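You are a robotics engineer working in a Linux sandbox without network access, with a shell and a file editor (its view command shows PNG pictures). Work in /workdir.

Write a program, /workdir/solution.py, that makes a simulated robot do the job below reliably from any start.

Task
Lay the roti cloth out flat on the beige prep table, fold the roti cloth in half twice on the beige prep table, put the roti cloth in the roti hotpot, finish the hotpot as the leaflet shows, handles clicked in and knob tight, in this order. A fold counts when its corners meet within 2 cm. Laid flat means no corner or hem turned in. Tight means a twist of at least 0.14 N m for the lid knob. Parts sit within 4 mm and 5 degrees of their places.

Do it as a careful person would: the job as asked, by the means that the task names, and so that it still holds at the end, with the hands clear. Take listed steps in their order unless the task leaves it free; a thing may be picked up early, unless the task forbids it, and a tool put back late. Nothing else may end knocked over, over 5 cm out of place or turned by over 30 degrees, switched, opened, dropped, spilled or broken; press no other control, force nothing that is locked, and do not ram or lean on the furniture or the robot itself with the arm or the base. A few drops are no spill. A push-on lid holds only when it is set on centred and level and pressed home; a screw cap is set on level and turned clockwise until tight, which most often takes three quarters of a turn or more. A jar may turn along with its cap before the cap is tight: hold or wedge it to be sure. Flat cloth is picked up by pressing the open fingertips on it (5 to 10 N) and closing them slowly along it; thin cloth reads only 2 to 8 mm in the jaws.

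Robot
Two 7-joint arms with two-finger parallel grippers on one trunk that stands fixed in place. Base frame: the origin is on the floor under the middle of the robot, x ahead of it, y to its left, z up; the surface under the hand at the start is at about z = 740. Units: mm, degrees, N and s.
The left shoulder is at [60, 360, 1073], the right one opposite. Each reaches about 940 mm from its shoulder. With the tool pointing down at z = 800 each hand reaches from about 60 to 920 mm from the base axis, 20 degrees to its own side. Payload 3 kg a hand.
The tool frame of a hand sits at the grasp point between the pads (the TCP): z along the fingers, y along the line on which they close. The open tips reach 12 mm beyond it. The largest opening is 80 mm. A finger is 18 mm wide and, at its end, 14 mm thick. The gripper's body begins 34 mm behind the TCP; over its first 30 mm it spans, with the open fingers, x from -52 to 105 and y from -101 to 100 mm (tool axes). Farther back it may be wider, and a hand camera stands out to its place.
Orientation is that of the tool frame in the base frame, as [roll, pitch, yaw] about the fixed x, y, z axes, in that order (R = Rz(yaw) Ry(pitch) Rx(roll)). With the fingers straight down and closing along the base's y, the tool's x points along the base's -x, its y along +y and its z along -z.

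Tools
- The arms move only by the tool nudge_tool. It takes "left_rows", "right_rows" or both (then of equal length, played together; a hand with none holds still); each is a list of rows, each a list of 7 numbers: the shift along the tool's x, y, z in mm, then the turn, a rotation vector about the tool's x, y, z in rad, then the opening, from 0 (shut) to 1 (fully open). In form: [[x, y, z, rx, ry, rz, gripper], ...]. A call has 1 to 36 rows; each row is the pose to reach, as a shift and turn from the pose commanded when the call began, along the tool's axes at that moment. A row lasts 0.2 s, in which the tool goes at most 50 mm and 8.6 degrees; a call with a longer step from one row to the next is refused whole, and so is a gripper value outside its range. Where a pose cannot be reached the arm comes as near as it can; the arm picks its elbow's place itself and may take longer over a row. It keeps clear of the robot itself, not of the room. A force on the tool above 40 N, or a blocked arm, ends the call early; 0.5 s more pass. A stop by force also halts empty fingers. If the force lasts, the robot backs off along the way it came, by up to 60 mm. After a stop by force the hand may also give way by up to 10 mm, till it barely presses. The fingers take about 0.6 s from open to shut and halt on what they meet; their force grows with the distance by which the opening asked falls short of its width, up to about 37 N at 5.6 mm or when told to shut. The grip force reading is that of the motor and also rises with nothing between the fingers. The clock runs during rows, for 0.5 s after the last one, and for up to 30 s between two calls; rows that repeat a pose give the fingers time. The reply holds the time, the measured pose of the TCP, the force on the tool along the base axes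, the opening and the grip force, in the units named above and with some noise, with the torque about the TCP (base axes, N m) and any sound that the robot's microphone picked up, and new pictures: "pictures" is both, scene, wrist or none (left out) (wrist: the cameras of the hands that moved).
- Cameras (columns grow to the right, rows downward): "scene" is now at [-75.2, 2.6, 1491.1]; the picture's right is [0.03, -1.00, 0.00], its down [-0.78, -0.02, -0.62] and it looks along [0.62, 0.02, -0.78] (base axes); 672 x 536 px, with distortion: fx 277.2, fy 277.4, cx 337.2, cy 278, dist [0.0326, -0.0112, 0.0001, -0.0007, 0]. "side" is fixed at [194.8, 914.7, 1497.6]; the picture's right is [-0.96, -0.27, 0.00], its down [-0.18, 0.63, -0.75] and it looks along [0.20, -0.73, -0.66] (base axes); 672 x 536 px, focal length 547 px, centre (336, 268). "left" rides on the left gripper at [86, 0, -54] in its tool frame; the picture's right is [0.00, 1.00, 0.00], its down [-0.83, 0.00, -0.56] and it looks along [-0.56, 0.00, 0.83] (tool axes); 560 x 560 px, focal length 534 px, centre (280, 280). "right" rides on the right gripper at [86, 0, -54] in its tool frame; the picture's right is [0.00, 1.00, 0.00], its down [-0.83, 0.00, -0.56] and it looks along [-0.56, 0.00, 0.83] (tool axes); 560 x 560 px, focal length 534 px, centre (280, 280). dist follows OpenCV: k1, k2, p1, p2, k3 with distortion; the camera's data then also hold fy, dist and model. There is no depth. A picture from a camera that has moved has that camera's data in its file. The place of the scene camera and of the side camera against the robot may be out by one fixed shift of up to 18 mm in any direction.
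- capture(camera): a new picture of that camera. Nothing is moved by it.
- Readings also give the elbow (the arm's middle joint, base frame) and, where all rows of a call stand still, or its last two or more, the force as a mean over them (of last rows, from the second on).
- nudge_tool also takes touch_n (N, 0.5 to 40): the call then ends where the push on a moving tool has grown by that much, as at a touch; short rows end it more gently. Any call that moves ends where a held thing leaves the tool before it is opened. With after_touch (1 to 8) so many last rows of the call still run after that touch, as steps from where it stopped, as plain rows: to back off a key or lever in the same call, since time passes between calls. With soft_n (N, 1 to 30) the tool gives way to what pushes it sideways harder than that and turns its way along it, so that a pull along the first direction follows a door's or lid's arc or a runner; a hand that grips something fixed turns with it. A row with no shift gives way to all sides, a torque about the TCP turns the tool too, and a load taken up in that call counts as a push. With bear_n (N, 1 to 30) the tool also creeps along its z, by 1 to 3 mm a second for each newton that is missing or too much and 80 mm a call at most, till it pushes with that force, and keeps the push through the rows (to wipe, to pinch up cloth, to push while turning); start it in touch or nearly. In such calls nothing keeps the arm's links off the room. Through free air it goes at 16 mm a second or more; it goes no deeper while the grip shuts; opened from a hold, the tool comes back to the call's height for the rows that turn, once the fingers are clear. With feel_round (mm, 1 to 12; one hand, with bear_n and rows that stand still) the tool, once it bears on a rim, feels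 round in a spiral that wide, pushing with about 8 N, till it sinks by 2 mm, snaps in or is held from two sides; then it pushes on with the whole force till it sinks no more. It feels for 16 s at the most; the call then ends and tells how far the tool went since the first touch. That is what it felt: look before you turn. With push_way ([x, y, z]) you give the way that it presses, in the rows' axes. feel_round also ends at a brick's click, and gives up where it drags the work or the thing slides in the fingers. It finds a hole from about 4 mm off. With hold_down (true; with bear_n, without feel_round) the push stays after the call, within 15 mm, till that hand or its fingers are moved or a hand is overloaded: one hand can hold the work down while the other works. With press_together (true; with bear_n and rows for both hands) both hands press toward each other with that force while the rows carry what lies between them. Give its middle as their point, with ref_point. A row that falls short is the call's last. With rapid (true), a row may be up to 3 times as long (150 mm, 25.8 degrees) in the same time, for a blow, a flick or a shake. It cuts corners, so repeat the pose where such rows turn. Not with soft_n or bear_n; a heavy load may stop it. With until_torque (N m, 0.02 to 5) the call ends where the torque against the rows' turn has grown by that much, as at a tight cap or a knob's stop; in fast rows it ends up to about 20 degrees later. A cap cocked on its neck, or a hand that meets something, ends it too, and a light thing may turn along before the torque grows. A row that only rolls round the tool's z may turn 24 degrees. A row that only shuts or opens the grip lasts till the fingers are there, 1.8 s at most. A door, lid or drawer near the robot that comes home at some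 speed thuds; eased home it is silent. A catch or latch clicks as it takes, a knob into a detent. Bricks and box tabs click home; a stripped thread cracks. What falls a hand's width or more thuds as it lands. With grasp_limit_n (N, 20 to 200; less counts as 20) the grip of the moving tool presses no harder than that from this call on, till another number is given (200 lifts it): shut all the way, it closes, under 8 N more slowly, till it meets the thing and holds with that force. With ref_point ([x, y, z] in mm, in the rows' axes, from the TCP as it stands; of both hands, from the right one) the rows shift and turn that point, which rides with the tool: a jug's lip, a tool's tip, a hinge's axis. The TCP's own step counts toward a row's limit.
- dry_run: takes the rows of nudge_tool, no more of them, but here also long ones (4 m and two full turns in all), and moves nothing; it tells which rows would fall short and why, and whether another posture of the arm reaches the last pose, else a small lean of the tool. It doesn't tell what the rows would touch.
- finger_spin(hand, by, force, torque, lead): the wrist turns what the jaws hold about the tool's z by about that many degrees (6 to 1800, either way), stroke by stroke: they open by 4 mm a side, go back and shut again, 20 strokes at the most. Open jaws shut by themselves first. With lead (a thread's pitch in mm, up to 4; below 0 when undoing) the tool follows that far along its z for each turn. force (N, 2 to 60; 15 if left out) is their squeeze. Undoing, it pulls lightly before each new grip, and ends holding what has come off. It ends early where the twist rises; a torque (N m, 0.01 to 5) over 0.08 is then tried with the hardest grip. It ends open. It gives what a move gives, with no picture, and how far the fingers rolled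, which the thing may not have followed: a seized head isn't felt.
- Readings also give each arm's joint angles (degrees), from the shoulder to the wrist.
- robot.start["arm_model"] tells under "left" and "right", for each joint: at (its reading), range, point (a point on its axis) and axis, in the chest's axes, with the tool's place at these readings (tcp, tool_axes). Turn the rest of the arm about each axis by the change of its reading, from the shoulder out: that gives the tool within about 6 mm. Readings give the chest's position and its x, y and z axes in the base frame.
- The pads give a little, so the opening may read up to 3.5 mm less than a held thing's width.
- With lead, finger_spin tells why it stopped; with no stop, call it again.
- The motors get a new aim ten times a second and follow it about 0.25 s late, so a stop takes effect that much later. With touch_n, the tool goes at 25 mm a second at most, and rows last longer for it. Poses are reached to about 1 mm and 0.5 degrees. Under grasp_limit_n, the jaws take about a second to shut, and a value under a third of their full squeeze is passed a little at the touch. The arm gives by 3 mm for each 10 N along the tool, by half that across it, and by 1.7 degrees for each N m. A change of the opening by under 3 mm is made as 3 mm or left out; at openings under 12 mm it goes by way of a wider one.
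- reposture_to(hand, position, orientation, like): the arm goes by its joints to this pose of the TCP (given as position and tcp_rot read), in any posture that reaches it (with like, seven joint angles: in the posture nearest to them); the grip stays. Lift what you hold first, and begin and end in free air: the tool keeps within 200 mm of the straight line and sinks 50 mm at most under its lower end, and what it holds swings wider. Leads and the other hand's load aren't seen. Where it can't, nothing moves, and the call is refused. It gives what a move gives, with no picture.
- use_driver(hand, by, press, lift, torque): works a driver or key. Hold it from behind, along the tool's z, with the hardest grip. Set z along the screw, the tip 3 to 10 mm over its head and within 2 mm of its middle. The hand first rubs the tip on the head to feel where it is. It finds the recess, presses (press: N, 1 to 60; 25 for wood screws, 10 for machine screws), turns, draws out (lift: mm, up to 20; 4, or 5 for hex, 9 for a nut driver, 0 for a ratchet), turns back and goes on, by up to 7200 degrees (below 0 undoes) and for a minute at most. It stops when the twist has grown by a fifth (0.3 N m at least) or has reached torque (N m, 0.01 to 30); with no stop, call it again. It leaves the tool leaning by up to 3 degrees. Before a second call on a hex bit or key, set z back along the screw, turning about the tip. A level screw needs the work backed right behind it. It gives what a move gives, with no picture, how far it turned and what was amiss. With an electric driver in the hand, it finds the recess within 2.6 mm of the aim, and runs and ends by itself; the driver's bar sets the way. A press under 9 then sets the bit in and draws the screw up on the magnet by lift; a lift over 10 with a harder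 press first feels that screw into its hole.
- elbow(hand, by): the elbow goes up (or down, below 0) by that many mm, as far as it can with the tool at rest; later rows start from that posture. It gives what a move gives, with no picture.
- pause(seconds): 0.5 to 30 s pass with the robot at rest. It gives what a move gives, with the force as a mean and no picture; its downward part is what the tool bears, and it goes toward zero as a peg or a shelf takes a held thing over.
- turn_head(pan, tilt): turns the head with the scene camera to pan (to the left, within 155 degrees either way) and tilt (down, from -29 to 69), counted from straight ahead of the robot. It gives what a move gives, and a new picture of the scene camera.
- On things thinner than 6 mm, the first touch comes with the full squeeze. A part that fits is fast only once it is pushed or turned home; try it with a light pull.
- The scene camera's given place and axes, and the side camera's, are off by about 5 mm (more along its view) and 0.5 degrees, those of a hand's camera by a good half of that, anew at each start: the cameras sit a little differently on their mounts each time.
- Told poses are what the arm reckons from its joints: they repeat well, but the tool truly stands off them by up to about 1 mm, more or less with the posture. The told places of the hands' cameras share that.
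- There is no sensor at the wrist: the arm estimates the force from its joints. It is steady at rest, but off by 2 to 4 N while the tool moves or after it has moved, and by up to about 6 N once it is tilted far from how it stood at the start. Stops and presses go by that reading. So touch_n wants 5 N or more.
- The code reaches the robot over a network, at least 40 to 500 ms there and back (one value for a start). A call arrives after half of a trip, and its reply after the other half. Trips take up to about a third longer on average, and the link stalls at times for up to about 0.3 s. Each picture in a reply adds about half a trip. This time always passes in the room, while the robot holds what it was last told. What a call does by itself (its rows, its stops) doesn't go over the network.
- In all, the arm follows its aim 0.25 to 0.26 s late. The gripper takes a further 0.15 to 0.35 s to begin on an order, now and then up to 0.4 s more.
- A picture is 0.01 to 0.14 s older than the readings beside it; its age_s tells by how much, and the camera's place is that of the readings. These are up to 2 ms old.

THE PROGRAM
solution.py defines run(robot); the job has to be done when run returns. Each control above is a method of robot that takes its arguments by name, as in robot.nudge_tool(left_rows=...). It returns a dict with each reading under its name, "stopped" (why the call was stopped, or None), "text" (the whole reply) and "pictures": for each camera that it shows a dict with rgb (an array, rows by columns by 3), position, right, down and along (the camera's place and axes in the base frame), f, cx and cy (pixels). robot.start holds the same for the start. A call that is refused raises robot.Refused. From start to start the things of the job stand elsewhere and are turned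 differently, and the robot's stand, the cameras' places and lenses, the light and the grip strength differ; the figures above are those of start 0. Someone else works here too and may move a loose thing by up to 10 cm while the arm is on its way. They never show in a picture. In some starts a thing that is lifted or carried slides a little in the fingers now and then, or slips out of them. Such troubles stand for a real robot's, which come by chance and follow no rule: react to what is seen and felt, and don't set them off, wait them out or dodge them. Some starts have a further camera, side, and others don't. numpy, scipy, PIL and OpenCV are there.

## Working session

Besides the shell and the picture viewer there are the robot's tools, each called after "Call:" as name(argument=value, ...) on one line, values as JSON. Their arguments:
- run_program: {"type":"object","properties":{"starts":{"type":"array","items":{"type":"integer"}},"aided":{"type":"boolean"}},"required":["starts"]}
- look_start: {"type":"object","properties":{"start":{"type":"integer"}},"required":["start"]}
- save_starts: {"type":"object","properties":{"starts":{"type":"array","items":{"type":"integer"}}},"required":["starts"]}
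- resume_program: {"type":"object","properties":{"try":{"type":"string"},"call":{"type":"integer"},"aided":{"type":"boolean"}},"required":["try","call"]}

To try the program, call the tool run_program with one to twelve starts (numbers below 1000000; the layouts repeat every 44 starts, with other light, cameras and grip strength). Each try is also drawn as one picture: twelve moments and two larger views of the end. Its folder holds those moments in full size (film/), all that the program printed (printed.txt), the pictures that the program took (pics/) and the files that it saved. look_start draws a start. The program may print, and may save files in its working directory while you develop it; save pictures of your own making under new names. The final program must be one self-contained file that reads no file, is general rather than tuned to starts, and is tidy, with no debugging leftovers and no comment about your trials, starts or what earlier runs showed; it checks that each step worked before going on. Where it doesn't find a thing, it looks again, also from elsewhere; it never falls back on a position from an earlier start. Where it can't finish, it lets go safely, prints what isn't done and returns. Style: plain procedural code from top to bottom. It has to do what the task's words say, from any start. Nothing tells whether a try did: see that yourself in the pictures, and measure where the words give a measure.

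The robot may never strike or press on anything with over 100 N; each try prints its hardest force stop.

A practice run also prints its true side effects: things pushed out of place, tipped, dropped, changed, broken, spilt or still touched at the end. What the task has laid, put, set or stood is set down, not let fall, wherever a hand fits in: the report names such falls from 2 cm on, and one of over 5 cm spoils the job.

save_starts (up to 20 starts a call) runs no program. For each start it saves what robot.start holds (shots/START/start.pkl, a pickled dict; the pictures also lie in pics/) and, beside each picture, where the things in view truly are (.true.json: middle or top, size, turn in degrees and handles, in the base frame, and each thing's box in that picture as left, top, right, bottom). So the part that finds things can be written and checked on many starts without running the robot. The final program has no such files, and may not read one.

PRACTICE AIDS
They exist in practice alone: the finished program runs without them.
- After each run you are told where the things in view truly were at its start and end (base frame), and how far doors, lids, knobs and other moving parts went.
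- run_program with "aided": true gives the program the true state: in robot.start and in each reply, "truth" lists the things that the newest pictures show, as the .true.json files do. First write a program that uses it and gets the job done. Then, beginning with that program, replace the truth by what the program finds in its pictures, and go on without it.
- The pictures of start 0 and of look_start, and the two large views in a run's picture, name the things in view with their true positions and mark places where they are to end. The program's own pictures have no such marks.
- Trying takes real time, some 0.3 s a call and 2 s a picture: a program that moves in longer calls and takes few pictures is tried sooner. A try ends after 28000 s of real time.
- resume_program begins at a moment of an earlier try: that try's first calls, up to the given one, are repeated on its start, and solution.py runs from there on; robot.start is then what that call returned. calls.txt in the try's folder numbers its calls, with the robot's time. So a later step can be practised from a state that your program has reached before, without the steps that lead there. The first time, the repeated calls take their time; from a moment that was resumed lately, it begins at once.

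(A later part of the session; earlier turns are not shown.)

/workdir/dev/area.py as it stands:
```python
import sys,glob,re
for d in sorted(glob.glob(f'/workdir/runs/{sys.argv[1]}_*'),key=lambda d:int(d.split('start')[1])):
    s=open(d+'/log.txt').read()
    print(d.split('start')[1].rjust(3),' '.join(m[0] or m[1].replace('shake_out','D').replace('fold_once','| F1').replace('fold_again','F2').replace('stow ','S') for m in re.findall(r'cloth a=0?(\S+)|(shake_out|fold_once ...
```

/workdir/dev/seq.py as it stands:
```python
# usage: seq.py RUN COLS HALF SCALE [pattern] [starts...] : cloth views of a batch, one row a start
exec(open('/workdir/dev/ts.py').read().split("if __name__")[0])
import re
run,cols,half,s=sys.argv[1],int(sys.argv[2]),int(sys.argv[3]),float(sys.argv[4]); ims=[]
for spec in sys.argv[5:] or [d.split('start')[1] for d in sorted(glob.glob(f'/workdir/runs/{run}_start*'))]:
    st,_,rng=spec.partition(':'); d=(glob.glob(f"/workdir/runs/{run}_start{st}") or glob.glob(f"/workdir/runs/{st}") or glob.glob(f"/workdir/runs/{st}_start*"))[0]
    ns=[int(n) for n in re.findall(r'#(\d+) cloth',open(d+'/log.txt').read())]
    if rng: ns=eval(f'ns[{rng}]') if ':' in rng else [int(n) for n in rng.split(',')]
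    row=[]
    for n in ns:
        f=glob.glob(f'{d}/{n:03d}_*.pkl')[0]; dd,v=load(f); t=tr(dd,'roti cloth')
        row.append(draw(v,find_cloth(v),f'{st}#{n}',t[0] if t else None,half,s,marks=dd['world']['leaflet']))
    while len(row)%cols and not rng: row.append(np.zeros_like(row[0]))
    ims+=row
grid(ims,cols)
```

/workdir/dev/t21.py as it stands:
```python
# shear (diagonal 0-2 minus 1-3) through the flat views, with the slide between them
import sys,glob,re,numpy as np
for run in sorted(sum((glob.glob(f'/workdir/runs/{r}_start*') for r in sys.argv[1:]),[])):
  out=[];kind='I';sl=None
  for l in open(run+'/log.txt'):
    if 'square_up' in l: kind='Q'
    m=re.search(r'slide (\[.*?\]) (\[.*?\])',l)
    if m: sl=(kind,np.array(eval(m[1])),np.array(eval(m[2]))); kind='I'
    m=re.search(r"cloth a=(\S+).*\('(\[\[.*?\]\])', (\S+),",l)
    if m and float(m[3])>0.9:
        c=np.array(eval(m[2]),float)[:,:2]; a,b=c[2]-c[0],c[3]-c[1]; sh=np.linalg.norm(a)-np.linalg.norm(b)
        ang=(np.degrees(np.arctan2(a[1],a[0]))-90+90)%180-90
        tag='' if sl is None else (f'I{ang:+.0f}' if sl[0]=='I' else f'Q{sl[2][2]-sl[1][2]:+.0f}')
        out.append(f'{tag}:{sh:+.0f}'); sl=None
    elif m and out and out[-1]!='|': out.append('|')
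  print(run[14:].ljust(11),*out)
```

Call:
run_program(starts=[1,10,14,15,18,20,21,23,25,26], aided=true)

```text
start 1: the program ran to its end; ended at 343 s after 134 calls; force stops 0; side effects: none; picture: runs/079_start1/film.png
truly, at the start (base frame, mm): roti cloth middle [619.0, 146.0, 754.0], its own corners [[537.0, 171.0, 741.0], [633.0, 205.0, 741.0], [769.0, 177.0, 741.0], [629.0, 73.0, 742.0]], 34% lying open; beige prep table top [745.0, -180.0, 740.0], turned -90.0 degrees; roti hotpot top [572.0, -145.0, 752.0], turned -91.0 degrees; roti hotpot middle [572.0, -145.0, 775.0], turned -91.0 degrees; hotpot lid middle [613.0, -685.0, 758.0], turned 37.0 degrees; lid knob middle [446.0, -397.0, 758.0], turned -90.0 degrees; hotpot handle middle [494.0, -397.0, 778.0], turned -90.0 degrees; hotpot handle middle [558.0, -397.0, 778.0], turned -90.0 degrees; handle tray middle [506.0, -397.0, 750.0], turned -90.0 degrees; hotpot leaflet middle [888.0, 20.0, 873.0], turned -85.0 degrees
truly, at the end (base frame, mm): roti cloth middle [570.0, -138.0, 755.0], its own corners [[510.0, -69.0, 753.0], [503.0, -82.0, 755.0], [503.0, -72.0, 753.0], [509.0, -73.0, 753.0]], 28% lying open; roti hotpot top [572.0, -145.0, 752.0], turned -91.0 degrees; roti hotpot middle [572.0, -145.0, 775.0], turned -91.0 degrees; hotpot lid middle [613.0, -685.0, 758.0], turned 37.0 degrees; lid knob middle [446.0, -397.0, 758.0], turned -90.0 degrees; hotpot handle middle [494.0, -397.0, 778.0], turned -90.0 degrees; hotpot handle middle [558.0, -397.0, 778.0], turned -90.0 degrees; handle tray middle [506.0, -397.0, 750.0], turned -90.0 degrees

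start 10: the program ran to its end; ended at 307 s after 117 calls; force stops 0; side effects: none; picture: runs/079_start10/film.png
truly, at the start (base frame, mm): roti cloth middle [548.0, 149.0, 754.0], its own corners [[430.0, 142.0, 741.0], [539.0, 191.0, 741.0], [687.0, 211.0, 741.0], [540.0, 94.0, 741.0]], 36% lying open; beige prep table top [695.0, -130.0, 740.0], turned -90.0 degrees; roti hotpot top [540.0, -53.0, 752.0], turned -99.0 degrees; roti hotpot middle [540.0, -53.0, 775.0], turned -99.0 degrees; hotpot lid middle [486.0, -624.0, 758.0], turned 178.0 degrees; lid knob middle [412.0, -356.0, 758.0], turned -87.0 degrees; hotpot handle middle [460.0, -353.0, 778.0], turned -87.0 degrees; hotpot handle middle [523.0, -350.0, 778.0], turned -87.0 degrees; handle tray middle [472.0, -352.0, 750.0], turned -87.0 degrees
truly, at the end (base frame, mm): roti cloth middle [538.0, -52.0, 755.0], its own corners [[474.0, 6.0, 756.0], [473.0, 14.0, 755.0], [472.0, 14.0, 753.0], [475.0, 12.0, 753.0]], 26% lying open; beige prep table top [695.0, -130.0, 740.0], turned -90.0 degrees; roti hotpot top [540.0, -53.0, 752.0], turned -99.0 degrees; roti hotpot middle [540.0, -53.0, 775.0], turned -99.0 degrees; hotpot lid middle [486.0, -624.0, 758.0], turned 178.0 degrees; lid knob middle [412.0, -356.0, 758.0], turned -87.0 degrees; hotpot handle middle [460.0, -353.0, 778.0], turned -87.0 degrees; hotpot handle middle [523.0, -350.0, 778.0], turned -87.0 degrees; handle tray middle [472.0, -352.0, 750.0], turned -87.0 degrees

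start 14: the program ran to its end; ended at 296 s after 119 calls; force stops 0; side effects: none; picture: runs/079_start14/film.png
truly, at the start (base frame, mm): roti cloth middle [462.0, 83.0, 757.0], its own corners [[378.0, 107.0, 741.0], [496.0, 131.0, 741.0], [607.0, 115.0, 741.0], [461.0, 22.0, 741.0]], 29% lying open; beige prep table top [695.0, -180.0, 740.0], turned -90.0 degrees; roti hotpot top [531.0, -106.0, 752.0], turned 132.0 degrees; roti hotpot middle [531.0, -106.0, 775.0], turned 132.0 degrees; hotpot lid middle [530.0, -650.0, 758.0], turned 27.0 degrees; lid knob middle [435.0, -400.0, 758.0], turned -90.0 degrees; hotpot handle middle [483.0, -400.0, 778.0], turned -90.0 degrees; hotpot handle middle [547.0, -400.0, 778.0], turned -90.0 degrees; handle tray middle [495.0, -400.0, 750.0], turned -90.0 degrees
truly, at the end (base frame, mm): roti cloth middle [531.0, -106.0, 755.0], its own corners [[462.0, -42.0, 753.0], [465.0, -42.0, 753.0], [473.0, -40.0, 753.0], [467.0, -49.0, 755.0]], 28% lying open; beige prep table top [695.0, -180.0, 740.0], turned -90.0 degrees; roti hotpot top [531.0, -106.0, 752.0], turned 132.0 degrees; roti hotpot middle [531.0, -106.0, 775.0], turned 132.0 degrees; hotpot lid middle [530.0, -650.0, 758.0], turned 27.0 degrees; lid knob middle [435.0, -400.0, 758.0], turned -90.0 degrees; hotpot handle middle [483.0, -400.0, 778.0], turned -90.0 degrees; hotpot handle middle [547.0, -400.0, 778.0], turned -90.0 degrees; handle tray middle [495.0, -400.0, 750.0], turned -90.0 degrees

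start 15: the program ran to its end; ended at 289 s after 109 calls; force stops 0; side effects: none; picture: runs/079_start15/film.png
truly, at the start (base frame, mm): roti cloth middle [447.0, 116.0, 754.0], its own corners [[356.0, 139.0, 741.0], [438.0, 173.0, 741.0], [597.0, 157.0, 741.0], [464.0, -5.0, 741.0]], 40% lying open; beige prep table top [645.0, -180.0, 740.0], turned -90.0 degrees; roti hotpot top [485.0, -134.0, 752.0], turned 78.0 degrees; roti hotpot middle [485.0, -134.0, 775.0], turned 78.0 degrees; hotpot lid middle [392.0, -677.0, 758.0], turned -92.0 degrees; lid knob middle [356.0, -394.0, 758.0], turned -81.0 degrees; hotpot handle middle [404.0, -387.0, 778.0], turned -81.0 degrees; hotpot handle middle [467.0, -376.0, 778.0], turned -81.0 degrees; handle tray middle [416.0, -385.0, 750.0], turned -81.0 degrees; hotpot leaflet middle [811.0, -12.0, 873.0], turned -98.0 degrees
truly, at the end (base frame, mm): roti cloth middle [482.0, -137.0, 755.0], its own corners [[421.0, -72.0, 753.0], [415.0, -77.0, 757.0], [415.0, -72.0, 755.0], [422.0, -74.0, 754.0]], 28% lying open; beige prep table top [645.0, -180.0, 740.0], turned -90.0 degrees; roti hotpot top [485.0, -134.0, 752.0], turned 78.0 degrees; roti hotpot middle [485.0, -134.0, 775.0], turned 78.0 degrees; hotpot lid middle [392.0, -677.0, 758.0], turned -92.0 degrees; lid knob middle [356.0, -394.0, 758.0], turned -81.0 degrees; hotpot handle middle [404.0, -387.0, 778.0], turned -81.0 degrees; hotpot handle middle [467.0, -376.0, 778.0], turned -81.0 degrees; handle tray middle [416.0, -385.0, 750.0], turned -81.0 degrees

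start 18: the program ran to its end; ended at 248 s after 104 calls; force stops 0; side effects: none; picture: runs/079_start18/film.png
truly, at the start (base frame, mm): roti cloth middle [453.0, 283.0, 754.0], its own corners [[365.0, 278.0, 741.0], [448.0, 323.0, 741.0], [581.0, 346.0, 741.0], [493.0, 237.0, 745.0]], 35% lying open; beige prep table top [645.0, -30.0, 740.0], turned -90.0 degrees; roti hotpot top [474.0, 43.0, 752.0], turned 133.0 degrees; roti hotpot middle [474.0, 43.0, 775.0], turned 133.0 degrees; hotpot lid middle [470.0, -539.0, 758.0], turned -29.0 degrees; lid knob middle [358.0, -244.0, 758.0], turned -89.0 degrees; hotpot handle middle [406.0, -243.0, 778.0], turned -89.0 degrees; hotpot handle middle [470.0, -242.0, 778.0], turned -89.0 degrees; hotpot leaflet middle [809.0, 129.0, 873.0], turned -92.0 degrees; handle tray middle [418.0, -243.0, 750.0], turned -89.0 degrees
truly, at the end (base frame, mm): roti cloth middle [461.0, 545.0, 741.0], its own corners [[422.0, 355.0, 741.0], [273.0, 586.0, 741.0], [492.0, 733.0, 741.0], [645.0, 513.0, 741.0]], 99% lying open; beige prep table top [645.0, -30.0, 740.0], turned -90.0 degrees; roti hotpot top [474.0, 43.0, 752.0], turned 133.0 degrees; roti hotpot middle [474.0, 43.0, 775.0], turned 133.0 degrees; hotpot lid middle [470.0, -539.0, 758.0], turned -29.0 degrees; lid knob middle [358.0, -244.0, 758.0], turned -89.0 degrees; hotpot handle middle [406.0, -243.0, 778.0], turned -89.0 degrees; hotpot handle middle [470.0, -242.0, 778.0], turned -89.0 degrees; handle tray middle [418.0, -243.0, 750.0], turned -89.0 degrees
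GiveUp the folds don't come out true

start 20: the program ran to its end; ended at 941 s after 334 calls; force stops 0; side effects: none; picture: runs/079_start20/film.png
truly, at the start (base frame, mm): roti cloth middle [582.0, 149.0, 756.0], its own corners [[505.0, 175.0, 741.0], [591.0, 188.0, 741.0], [735.0, 135.0, 741.0], [645.0, 172.0, 750.0]], 26% lying open; beige prep table top [795.0, -130.0, 740.0], turned -90.0 degrees; roti hotpot top [620.0, -54.0, 752.0], turned 111.0 degrees; roti hotpot middle [620.0, -54.0, 775.0], turned 111.0 degrees; hotpot lid middle [565.0, -646.0, 758.0], turned 50.0 degrees; lid knob middle [514.0, -337.0, 758.0], turned -95.0 degrees; hotpot handle middle [562.0, -342.0, 778.0], turned -95.0 degrees; hotpot handle middle [626.0, -348.0, 778.0], turned -95.0 degrees; handle tray middle [574.0, -343.0, 750.0], turned -95.0 degrees; hotpot leaflet middle [957.0, 45.0, 873.0], turned -86.0 degrees
truly, at the end (base frame, mm): roti cloth middle [594.0, 330.0, 748.0], its own corners [[636.0, 397.0, 741.0], [634.0, 295.0, 748.0], [654.0, 264.0, 756.0], [636.0, 286.0, 753.0]], 19% lying open; roti hotpot top [620.0, -54.0, 752.0], turned 111.0 degrees; roti hotpot middle [620.0, -54.0, 775.0], turned 111.0 degrees; hotpot lid middle [565.0, -646.0, 758.0], turned 50.0 degrees; lid knob middle [514.0, -337.0, 758.0], turned -95.0 degrees; hotpot handle middle [562.0, -342.0, 778.0], turned -95.0 degrees; hotpot handle middle [626.0, -348.0, 778.0], turned -95.0 degrees; handle tray middle [574.0, -343.0, 750.0], turned -95.0 degrees
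GiveUp the cloth won't lie flat

start 21: the program ran to its end; ended at 316 s after 118 calls; force stops 1, the hardest at 40 N; side effects: none; picture: runs/079_start21/film.png
truly, at the start (base frame, mm): roti cloth middle [458.0, 168.0, 755.0], its own corners [[374.0, 180.0, 741.0], [447.0, 225.0, 741.0], [605.0, 224.0, 741.0], [448.0, 100.0, 799.0]], 39% lying open; beige prep table top [645.0, -80.0, 740.0], turned -90.0 degrees; roti hotpot top [467.0, -30.0, 752.0], turned 120.0 degrees; roti hotpot middle [467.0, -30.0, 775.0], turned 120.0 degrees; hotpot lid middle [533.0, -606.0, 758.0], turned 24.0 degrees; lid knob middle [385.0, -300.0, 758.0], turned -90.0 degrees; hotpot handle middle [433.0, -300.0, 778.0], turned -90.0 degrees; hotpot handle middle [497.0, -300.0, 778.0], turned -90.0 degrees; handle tray middle [445.0, -300.0, 750.0], turned -90.0 degrees; hotpot leaflet middle [788.0, 112.0, 873.0], turned -90.0 degrees
truly, at the end (base frame, mm): roti cloth middle [462.0, -29.0, 755.0], its own corners [[399.0, 32.0, 757.0], [400.0, 41.0, 758.0], [403.0, 41.0, 754.0], [406.0, 38.0, 753.0]], 27% lying open; beige prep table top [645.0, -80.0, 740.0], turned -90.0 degrees; roti hotpot top [467.0, -30.0, 752.0], turned 120.0 degrees; roti hotpot middle [467.0, -30.0, 775.0], turned 120.0 degrees; hotpot lid middle [533.0, -606.0, 758.0], turned 24.0 degrees; lid knob middle [385.0, -300.0, 758.0], turned -90.0 degrees; hotpot handle middle [433.0, -300.0, 778.0], turned -90.0 degrees; hotpot handle middle [497.0, -300.0, 778.0], turned -90.0 degrees; handle tray middle [445.0, -300.0, 750.0], turned -90.0 degrees

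start 23: the program ran to its end; ended at 289 s after 108 calls; force stops 0; side effects: none; picture: runs/079_start23/film.png
truly, at the start (base frame, mm): roti cloth middle [531.0, 155.0, 755.0], its own corners [[433.0, 143.0, 741.0], [498.0, 200.0, 741.0], [632.0, 252.0, 741.0], [560.0, 66.0, 741.0]], 35% lying open; roti hotpot top [548.0, -54.0, 752.0], turned 108.0 degrees; roti hotpot middle [548.0, -54.0, 775.0], turned 108.0 degrees; hotpot lid middle [563.0, -615.0, 758.0], turned -19.0 degrees; lid knob middle [431.0, -356.0, 758.0], turned -83.0 degrees; hotpot handle middle [479.0, -350.0, 778.0], turned -83.0 degrees; hotpot handle middle [542.0, -343.0, 778.0], turned -83.0 degrees; hotpot leaflet middle [855.0, 30.0, 873.0], turned -90.0 degrees; handle tray middle [491.0, -349.0, 750.0], turned -83.0 degrees
truly, at the end (base frame, mm): roti cloth middle [543.0, -56.0, 755.0], its own corners [[485.0, 15.0, 753.0], [480.0, 5.0, 756.0], [481.0, 13.0, 754.0], [483.0, 12.0, 753.0]], 26% lying open; beige prep table top [695.0, -130.0, 740.0], turned -90.0 degrees; roti hotpot top [548.0, -54.0, 752.0], turned 108.0 degrees; roti hotpot middle [548.0, -54.0, 775.0], turned 108.0 degrees; hotpot lid middle [563.0, -615.0, 758.0], turned -19.0 degrees; lid knob middle [431.0, -356.0, 758.0], turned -83.0 degrees; hotpot handle middle [479.0, -350.0, 778.0], turned -83.0 degrees; hotpot handle middle [542.0, -343.0, 778.0], turned -83.0 degrees; handle tray middle [491.0, -349.0, 750.0], turned -83.0 degrees

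start 25: the program ran to its end; ended at 327 s after 116 calls; force stops 0; side effects: none; picture: runs/079_start25/film.png
truly, at the start (base frame, mm): roti cloth middle [500.0, 176.0, 752.0], its own corners [[405.0, 164.0, 741.0], [462.0, 241.0, 741.0], [610.0, 284.0, 741.0], [565.0, 96.0, 741.0]], 39% lying open; beige prep table top [645.0, -130.0, 740.0], turned -90.0 degrees; roti hotpot top [474.0, -60.0, 752.0], turned 58.0 degrees; roti hotpot middle [474.0, -60.0, 775.0], turned 58.0 degrees; hotpot lid middle [532.0, -637.0, 758.0], turned 169.0 degrees; lid knob middle [345.0, -352.0, 758.0], turned -94.0 degrees; hotpot handle middle [393.0, -355.0, 778.0], turned -94.0 degrees; hotpot handle middle [457.0, -359.0, 778.0], turned -94.0 degrees; handle tray middle [405.0, -356.0, 750.0], turned -94.0 degrees; hotpot leaflet middle [793.0, 13.0, 873.0], turned -90.0 degrees
truly, at the end (base frame, mm): roti cloth middle [474.0, -59.0, 755.0], its own corners [[410.0, 7.0, 753.0], [409.0, 1.0, 757.0], [410.0, 6.0, 756.0], [409.0, 5.0, 753.0]], 27% lying open; beige prep table top [645.0, -130.0, 740.0], turned -90.0 degrees; roti hotpot top [474.0, -60.0, 752.0], turned 58.0 degrees; roti hotpot middle [474.0, -60.0, 775.0], turned 58.0 degrees; hotpot lid middle [532.0, -637.0, 758.0], turned 169.0 degrees; lid knob middle [345.0, -352.0, 758.0], turned -94.0 degrees; hotpot handle middle [393.0, -355.0, 778.0], turned -94.0 degrees; hotpot handle middle [457.0, -359.0, 778.0], turned -94.0 degrees; handle tray middle [405.0, -356.0, 750.0], turned -94.0 degrees

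start 26: the program ran to its end; ended at 466 s after 172 calls; force stops 0; side effects: none; picture: runs/079_start26/film.png
truly, at the start (base frame, mm): roti cloth middle [572.0, 200.0, 753.0], its own corners [[498.0, 236.0, 741.0], [596.0, 265.0, 741.0], [713.0, 198.0, 741.0], [585.0, 147.0, 742.0]], 32% lying open; beige prep table top [745.0, -130.0, 740.0], turned -90.0 degrees; roti hotpot top [541.0, -89.0, 752.0], turned -96.0 degrees; roti hotpot middle [541.0, -89.0, 775.0], turned -96.0 degrees; hotpot lid middle [528.0, -631.0, 758.0], turned -78.0 degrees; lid knob middle [487.0, -314.0, 758.0], turned -92.0 degrees; hotpot handle middle [535.0, -315.0, 778.0], turned -92.0 degrees; hotpot handle middle [599.0, -317.0, 778.0], turned -92.0 degrees; handle tray middle [547.0, -315.0, 750.0], turned -92.0 degrees; hotpot leaflet middle [875.0, 14.0, 873.0], turned -90.0 degrees
truly, at the end (base frame, mm): roti cloth middle [537.0, -87.0, 755.0], its own corners [[480.0, -16.0, 753.0], [472.0, -28.0, 755.0], [473.0, -20.0, 754.0], [478.0, -19.0, 753.0]], 27% lying open; beige prep table top [745.0, -130.0, 740.0], turned -90.0 degrees; roti hotpot top [541.0, -89.0, 752.0], turned -96.0 degrees; roti hotpot middle [541.0, -89.0, 775.0], turned -96.0 degrees; hotpot lid middle [528.0, -631.0, 758.0], turned -78.0 degrees; lid knob middle [487.0, -314.0, 758.0], turned -92.0 degrees; hotpot handle middle [535.0, -315.0, 778.0], turned -92.0 degrees; hotpot handle middle [599.0, -317.0, 778.0], turned -92.0 degrees; handle tray middle [547.0, -315.0, 750.0], turned -92.0 degrees
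```

```bash
cd /workdir; python3 dev/area.py 079; python3 dev/t19.py 079; python3 dev/t21.py 079
```

```text
  1 | F1 .32 .29 .46 .95 .97 .98 .98 .50 F2 .50 .48 .26 S .26 .26 .23 .19 finished t= 343
 10 | F1 .33 .47 .64 1.00 1.00 .50 F2 .51 .49 .26 S .26 .26 .25 .22 finished t= 306
 14 | F1 .28 .51 .96 .98 .96 .49 F2 .49 .50 .26 S .26 .26 .24 .21 finished t= 296
 15 | F1 .39 .56 .93 .96 .49 F2 .49 .47 .25 S .25 .25 .23 .21 finished t= 289
 18 | F1 .34 .42 .54 .87 .93 .96 .94 .95 .98 | F1 .98 | F1 .97 | F1 .98 GiveUp t= 248
 20 | F1 .26 .28 .44 .44 .52 .53 .55 D .36 .40 .43 .46 .47 D .31 .31 .29 .30 .28 D .29 .29 .30 .32 .31 D .23 .24 .24 .24 .24 D .17 .17 .18 GiveUp t= 941
 21 | F1 .37 .58 .93 .97 !! .98 .49 F2 .50 .48 .26 S .26 .26 .25 .22 finished t= 315
 23 | F1 .33 .59 .94 .98 .50 F2 .50 .47 .25 S .25 .25 .23 .19 finished t= 289
 25 | F1 .38 .56 .94 .99 .99 .50 F2 .51 .48 .25 S .25 .25 .23 .20 finished t= 327
 26 | F1 .31 .30 .38 .51 .98 | F1 .98 | F1 .98 .98 .99 | F1 .98 .50 F2 .50 .48 .26 S .26 .26 .23 .18 finished t= 465
079_start1  strip dx [3, 9, 4] dy 7 4 end err -2 z [-6, -5] | y -5   2  -4 x -1  -6  -4 ( 8) | y -4  -3 -13 x -1  -7  -7 (14)
079_start10 strip dx [-5, -8, -4] dy 1 -1 end err -2 z [-10, -10] | y -1   2   6 x  4   6   3 ( 7) | y -2  -8   0 x  3   2   1 ( 8)
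079_start14 strip dx [-8, -4, -13] dy -2 1 end err -0 z [5, 1] | y  2   4   0 x  8  -2   4 (10) | y  2   0  -7 x  8  -3   2 (11)
079_start15 strip dx [1, 7, 3] dy 4 1 end err -1 z [-7, -8] | y -3   5   2 x  1  -4  -4 ( 9) | y -2   0  -5 x  1  -6  -6 ( 8)
079_start21 strip dx [-6, 1, -4] dy 3 2 end err -1 z [-12, -12] | y -3   3  -6 x  6  -2  -1 (10) | y -3   0  -9 x  3  -3  -4 (10)
079_start23 strip dx [1, 5, 2] dy 6 3 end err -1 z [-6, -6] | y -5   0  -7 x  0  -2  -3 ( 7) | y -3  -2 -10 x -2  -4  -5 (11)
079_start25 strip dx [1, -2, -2] dy 5 3 end err -1 z [-6, -6] | y -4   2  -4 x -1   3   2 ( 7) | y -2  -1  -6 x -1   0  -1 ( 7)
079_start26 strip dx [2, 1, 4] dy 4 -1 end err -2 z [-5, -5] | y -2   1   4 x -1  -4  -5 ( 7) | y -3 -12  -4 x -2  -8  -7 (14)
079_start1  I-83:+42 I+84:-5 I-4:+7 Q-41:+6 |
079_start10 I+70:+0 Q-25:+0 |
079_start14 I-85:+11 I-2:+8 I-86:+3 |
079_start15 I+27:+15 I-77:+5 |
079_start18 I+83:-2 I-35:+5 I-85:-3 I+86:-6 I-10:+5 :+5 :+5 :+5
079_start20
079_start21 I-83:+23 I+89:-1 Q-44:-1 |
079_start23 I+17:+27 I-79:+7 |
079_start25 I+13:+29 I-78:+10 I-90:+5 |
079_start26 I-49:+7 :+7 :+8 I-89:+5 Q+44:+6 :+4 |
```

```bash
cd /workdir; tail -32 runs/079_start18/log.txt | cut -c1-190; sed -n '/square_up/,$p' runs/079_start26/log.txt | head -30 | cut -c1-190; grep -B3 -A2 '!!' runs/079_start21/log.txt | cut -c1-160
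```

```text
   243    #29 cloth a=0.98 [462,544] P100 W100 P100 D100 box [276.7,274,33.9] ('[[422,355,741],[273,586,741],[492,733,741],[645,513,741]]', 0.99, 752.0) (call 98)
   243    diag 3.5
   243    -> [[422.4,356.2],[646.5,514],[494.1,730.7],[275.8,587.1]] gaps 80.1 80.1
   243   square_up (call 98)
   243    -> False gaps 80.1 80.1
   243   -> False gaps 80.1 80.1
   243  fold_once (call 98)
   243   spread (call 98)
   245    #30 cloth a=0.98 [462,544] P100 W100 P100 D100 box [277.1,274,34] ('[[422,355,741],[273,586,741],[492,733,741],[645,513,741]]', 0.99, 752.0) (call 100)
   245    diag 4.2
   245    -> [[422.5,356.1],[646.1,513.4],[494.2,730.6],[276.2,586.7]] gaps 80.1 80.1
   245   square_up (call 100)
   245    -> False gaps 80.1 80.1
   245   -> False gaps 80.1 80.1
   245  fold_once (call 100)
   245   spread (call 100)
   246    #31 cloth a=0.97 [462,545] P100 W100 P100 D100 box [276.8,274,34] ('[[422,355,741],[273,586,741],[492,733,741],[645,513,741]]', 0.99, 752.0) (call 102)
   246    diag 3.7
   246    -> [[422.9,356.5],[646.6,513.5],[494.2,730.9],[276.4,587.3]] gaps 80.1 80.1
   246   square_up (call 102)
   246    -> False gaps 80.1 80.1
   246   -> False gaps 80.1 80.1
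   246  fold_once (call 102)
   246   spread (call 102)
   248    #32 cloth a=0.98 [462,545] P100 W100 P100 D100 box [276.8,273.9,34] ('[[422,355,741],[273,586,741],[492,733,741],[645,513,741]]', 0.99, 752.0) (call 104)
   248    diag 4
   248    -> [[422.5,356.3],[646.2,513.7],[494,731.1],[276,587.2]] gaps 80.1 80.1
   248   square_up (call 104)
   248    -> False gaps 80.1 80.1
   248   -> False gaps 80.1 80.1
   248  GiveUp the folds don't come out true
   248  END cpu 17 {left:[3.9,-0.5,9.1] right:[0,0,0]}
   247   square_up (call 91)
   258    slide [549,383,-90] [595,310,-46] gap 80 True 
   258    -> True gaps 79.6 49.4
   258   spread (call 97)
   263    #27 cloth a=0.99 [553,351] P100 W100 P100 D100 box [277.5,272.7,-2.1] ('[[414,221,741],[422,494,741],[695,487,741],[683,216,741]]', 0.98, 748.0) (call 99)
   263    diag 5.1
   263    -> [[412.8,219.8],[682,216],[692.1,484.1],[422.7,493.1]] gaps 79.6 49.4
   263   pinch {right:[548.1,237.9,755,87.9,0,0] left:[556.7,468.6,755,-92.1,0,0]} (call 99)
   285    -> True gaps 4.8 2.0
   285   let_cloth_go (call 102)
   296   -> False gaps 49.6 49.4
   296  fold_once (call 107)
   296   spread (call 107)
   302    #29 cloth a=0.98 [549,353] P100 W100 P100 D100 box [277.1,271.5,-0.6] ('[[413,221,741],[416,492,741],[687,491,741],[683,221,741]]', 0.99, 747.0) (call 111)
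   302    diag 4.9
   302    -> [[412.2,220.2],[681.8,221.1],[684.4,489.1],[417.3,490.8]] gaps 79.6 49.4
   302   pinch {right:[547.3,240.6,755,89.2,0,0] left:[550.6,470,755,-90.8,0,0]} (call 111)
   314    -> True gaps 2.0 2.0
   322   let_cloth_go (call 116)
   331   fold_is_true (call 121)
   334    #30 cloth a=0.50 [449,285] P93 W100 P100 D100 box [279,136.8,0.5] ('[[515,150,741],[515,425,741],[518,427,741],[518,153,741]]', 0.51, 754.0) (call 123)
   334    -> True gaps 79.9 49.7
   334   -> True gaps 79.9 49.7
   334  fold_again (call 123)
   334   push_over_edge 275 (call 123)
   336    #31 cloth a=0.50 [450,285] P91 W100 P100 D100 box [279.1,137.8,0.6] ('[[515,150,741],[515,425,741],[518,427,741],[518,153,741]]', 0.51, 754.0) (call 125)
   349    slide [449,362,-90] [451,628,-91] gap 80 True 
   351    #33 cloth a=0.48 [451,543] P87 D50 D98 box [274.6,136.9,0.2] ('[[516,413,741],[517,689,735],[520,690,735],[518,417,741]]', 0.52, 754.0) (call 133)
   351    -> [[452.1,413.2],0.2] gaps 79.9 49.7
   351   scoop 471.7 (call 133)
   113    diag -0.9
   113    -> [[449.6,304.7],[642.7,490.9],[456.8,684.3],[262.3,500.8]] gaps 80.0 80.0
   113   square_up (call 46)
   118    !! stopped in row 4 (left hand): the force on the tool passed its limit at 40 N (the readings are from after the stop); the commanded pose is now the 
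   125    slide [451,435,-90] [408,369,-134] gap 80 True 
   125    -> True gaps 80.0 80.0
```

```bash
cd /workdir && grep "slide\|cloth a=" runs/079_start20/log.txt | head -22 | cut -c1-170; python3 dev/seq.py 079 5 230 0.7 20:0:15
```

```text
    33    #8 cloth a=0.26 [594,147] W95 P55 box [101.8,249.6,-13.8] ('[[505,175,741],[591,188,741],[735,135,741],[645,172,750]]', 0.26, 791.0) (call 17)
    48    slide [654,144,-90] [597,512,-90] gap 28 True 
    51    #10 cloth a=0.28 [543,474] P53 W96 P87 box [138.2,230.5,32] ('[[491,374,741],[497,507,741],[678,508,741],[585,541,751]]', 0.3, 794.0) (call 25)
    75    slide [611,494,10] [605,319,-90] gap 28 True 
    78    #12 cloth a=0.44 [613,442] W94 P100 D100 P94 W67 box [158.8,330.7,-83.7] ('[[612,602,741],[707,521,741],[616,259,741],[658,340,745]]', 0.45, 771.0) (call 34)
    98    slide [590,443,-180] [596,298,-90] gap 80 True 
   103    #15 cloth a=0.44 [596,323] W68 W93 P100 D100 P94 box [159.9,326.3,6.5] ('[[439,320,741],[520,419,741],[779,328,741],[704,367,744]]', 0.45, 768.0) (call 45)
   127    slide [586,365,-89] [606,305,90] gap 80 True 
   138    #18 cloth a=0.52 [587,355] P100 D100 P93 P65 W99 P81 box [166.4,323.6,167.1] ('[[755,336,741],[664,242,741],[420,365,741],[487,307,745]]', 0.53, 767.0) (call 56
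   165    slide [602,390,76] [590,291,-90] gap 80 True 
   171    #21 cloth a=0.53 [598,325] P63 W99 P88 P100 D100 P88 box [164.7,325.3,0.5] ('[[428,305,741],[496,421,741],[762,362,741],[680,403,744]]', 0.54, 760.0) (call 68)
   194    slide [591,370,-89] [603,302,90] gap 80 True 
   205    #24 cloth a=0.55 [594,358] P100 D100 D75 P64 W100 P93 box [187.3,317.5,192.2] ('[[749,409,741],[702,271,741],[431,315,741],[514,272,744]]', 0.56, 773.0) (call 7
   244    #25 cloth a=0.36 [620,466] D81 box [298.5,143.9,185] ('[[624,607,741],[622,458,741],[566,303,741],[705,456,744]]', 0.36, 789.0) (call 90)
   264    slide [622,499,-178] [564,321,-90] gap 80 True 
   269    #28 cloth a=0.40 [596,325] P100 D84 D57 box [309.6,172.6,274.7] ('[[447,323,741],[603,320,741],[769,270,741],[603,436,743]]', 0.41, 782.0) (call 101)
   293    slide [591,377,-87] [598,309,90] gap 52 True 
   301    #30 cloth a=0.43 [612,378] W65 P100 box [314.2,202.3,426.9] ('[[803,394,744],[594,369,741],[508,519,755],[570,267,743]]', 0.45, 767.0) (call 110)
   327    slide [630,403,69] [589,317,-90] gap 80 True 
   333    #33 cloth a=0.46 [598,345] W76 P100 box [327.4,197.6,273.1] ('[[425,254,743],[607,438,740],[761,278,756],[579,465,741]]', 0.48, 763.0) (call 121)
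   357    slide [590,413,-84] [598,304,90] gap 52 True 
   367    #36 cloth a=0.47 [601,374] W79 P100 box [319.5,208.9,443.6] ('[[784,444,745],[578,283,741],[460,469,762],[598,249,742]]', 0.49, 763.0) (call 132)
```

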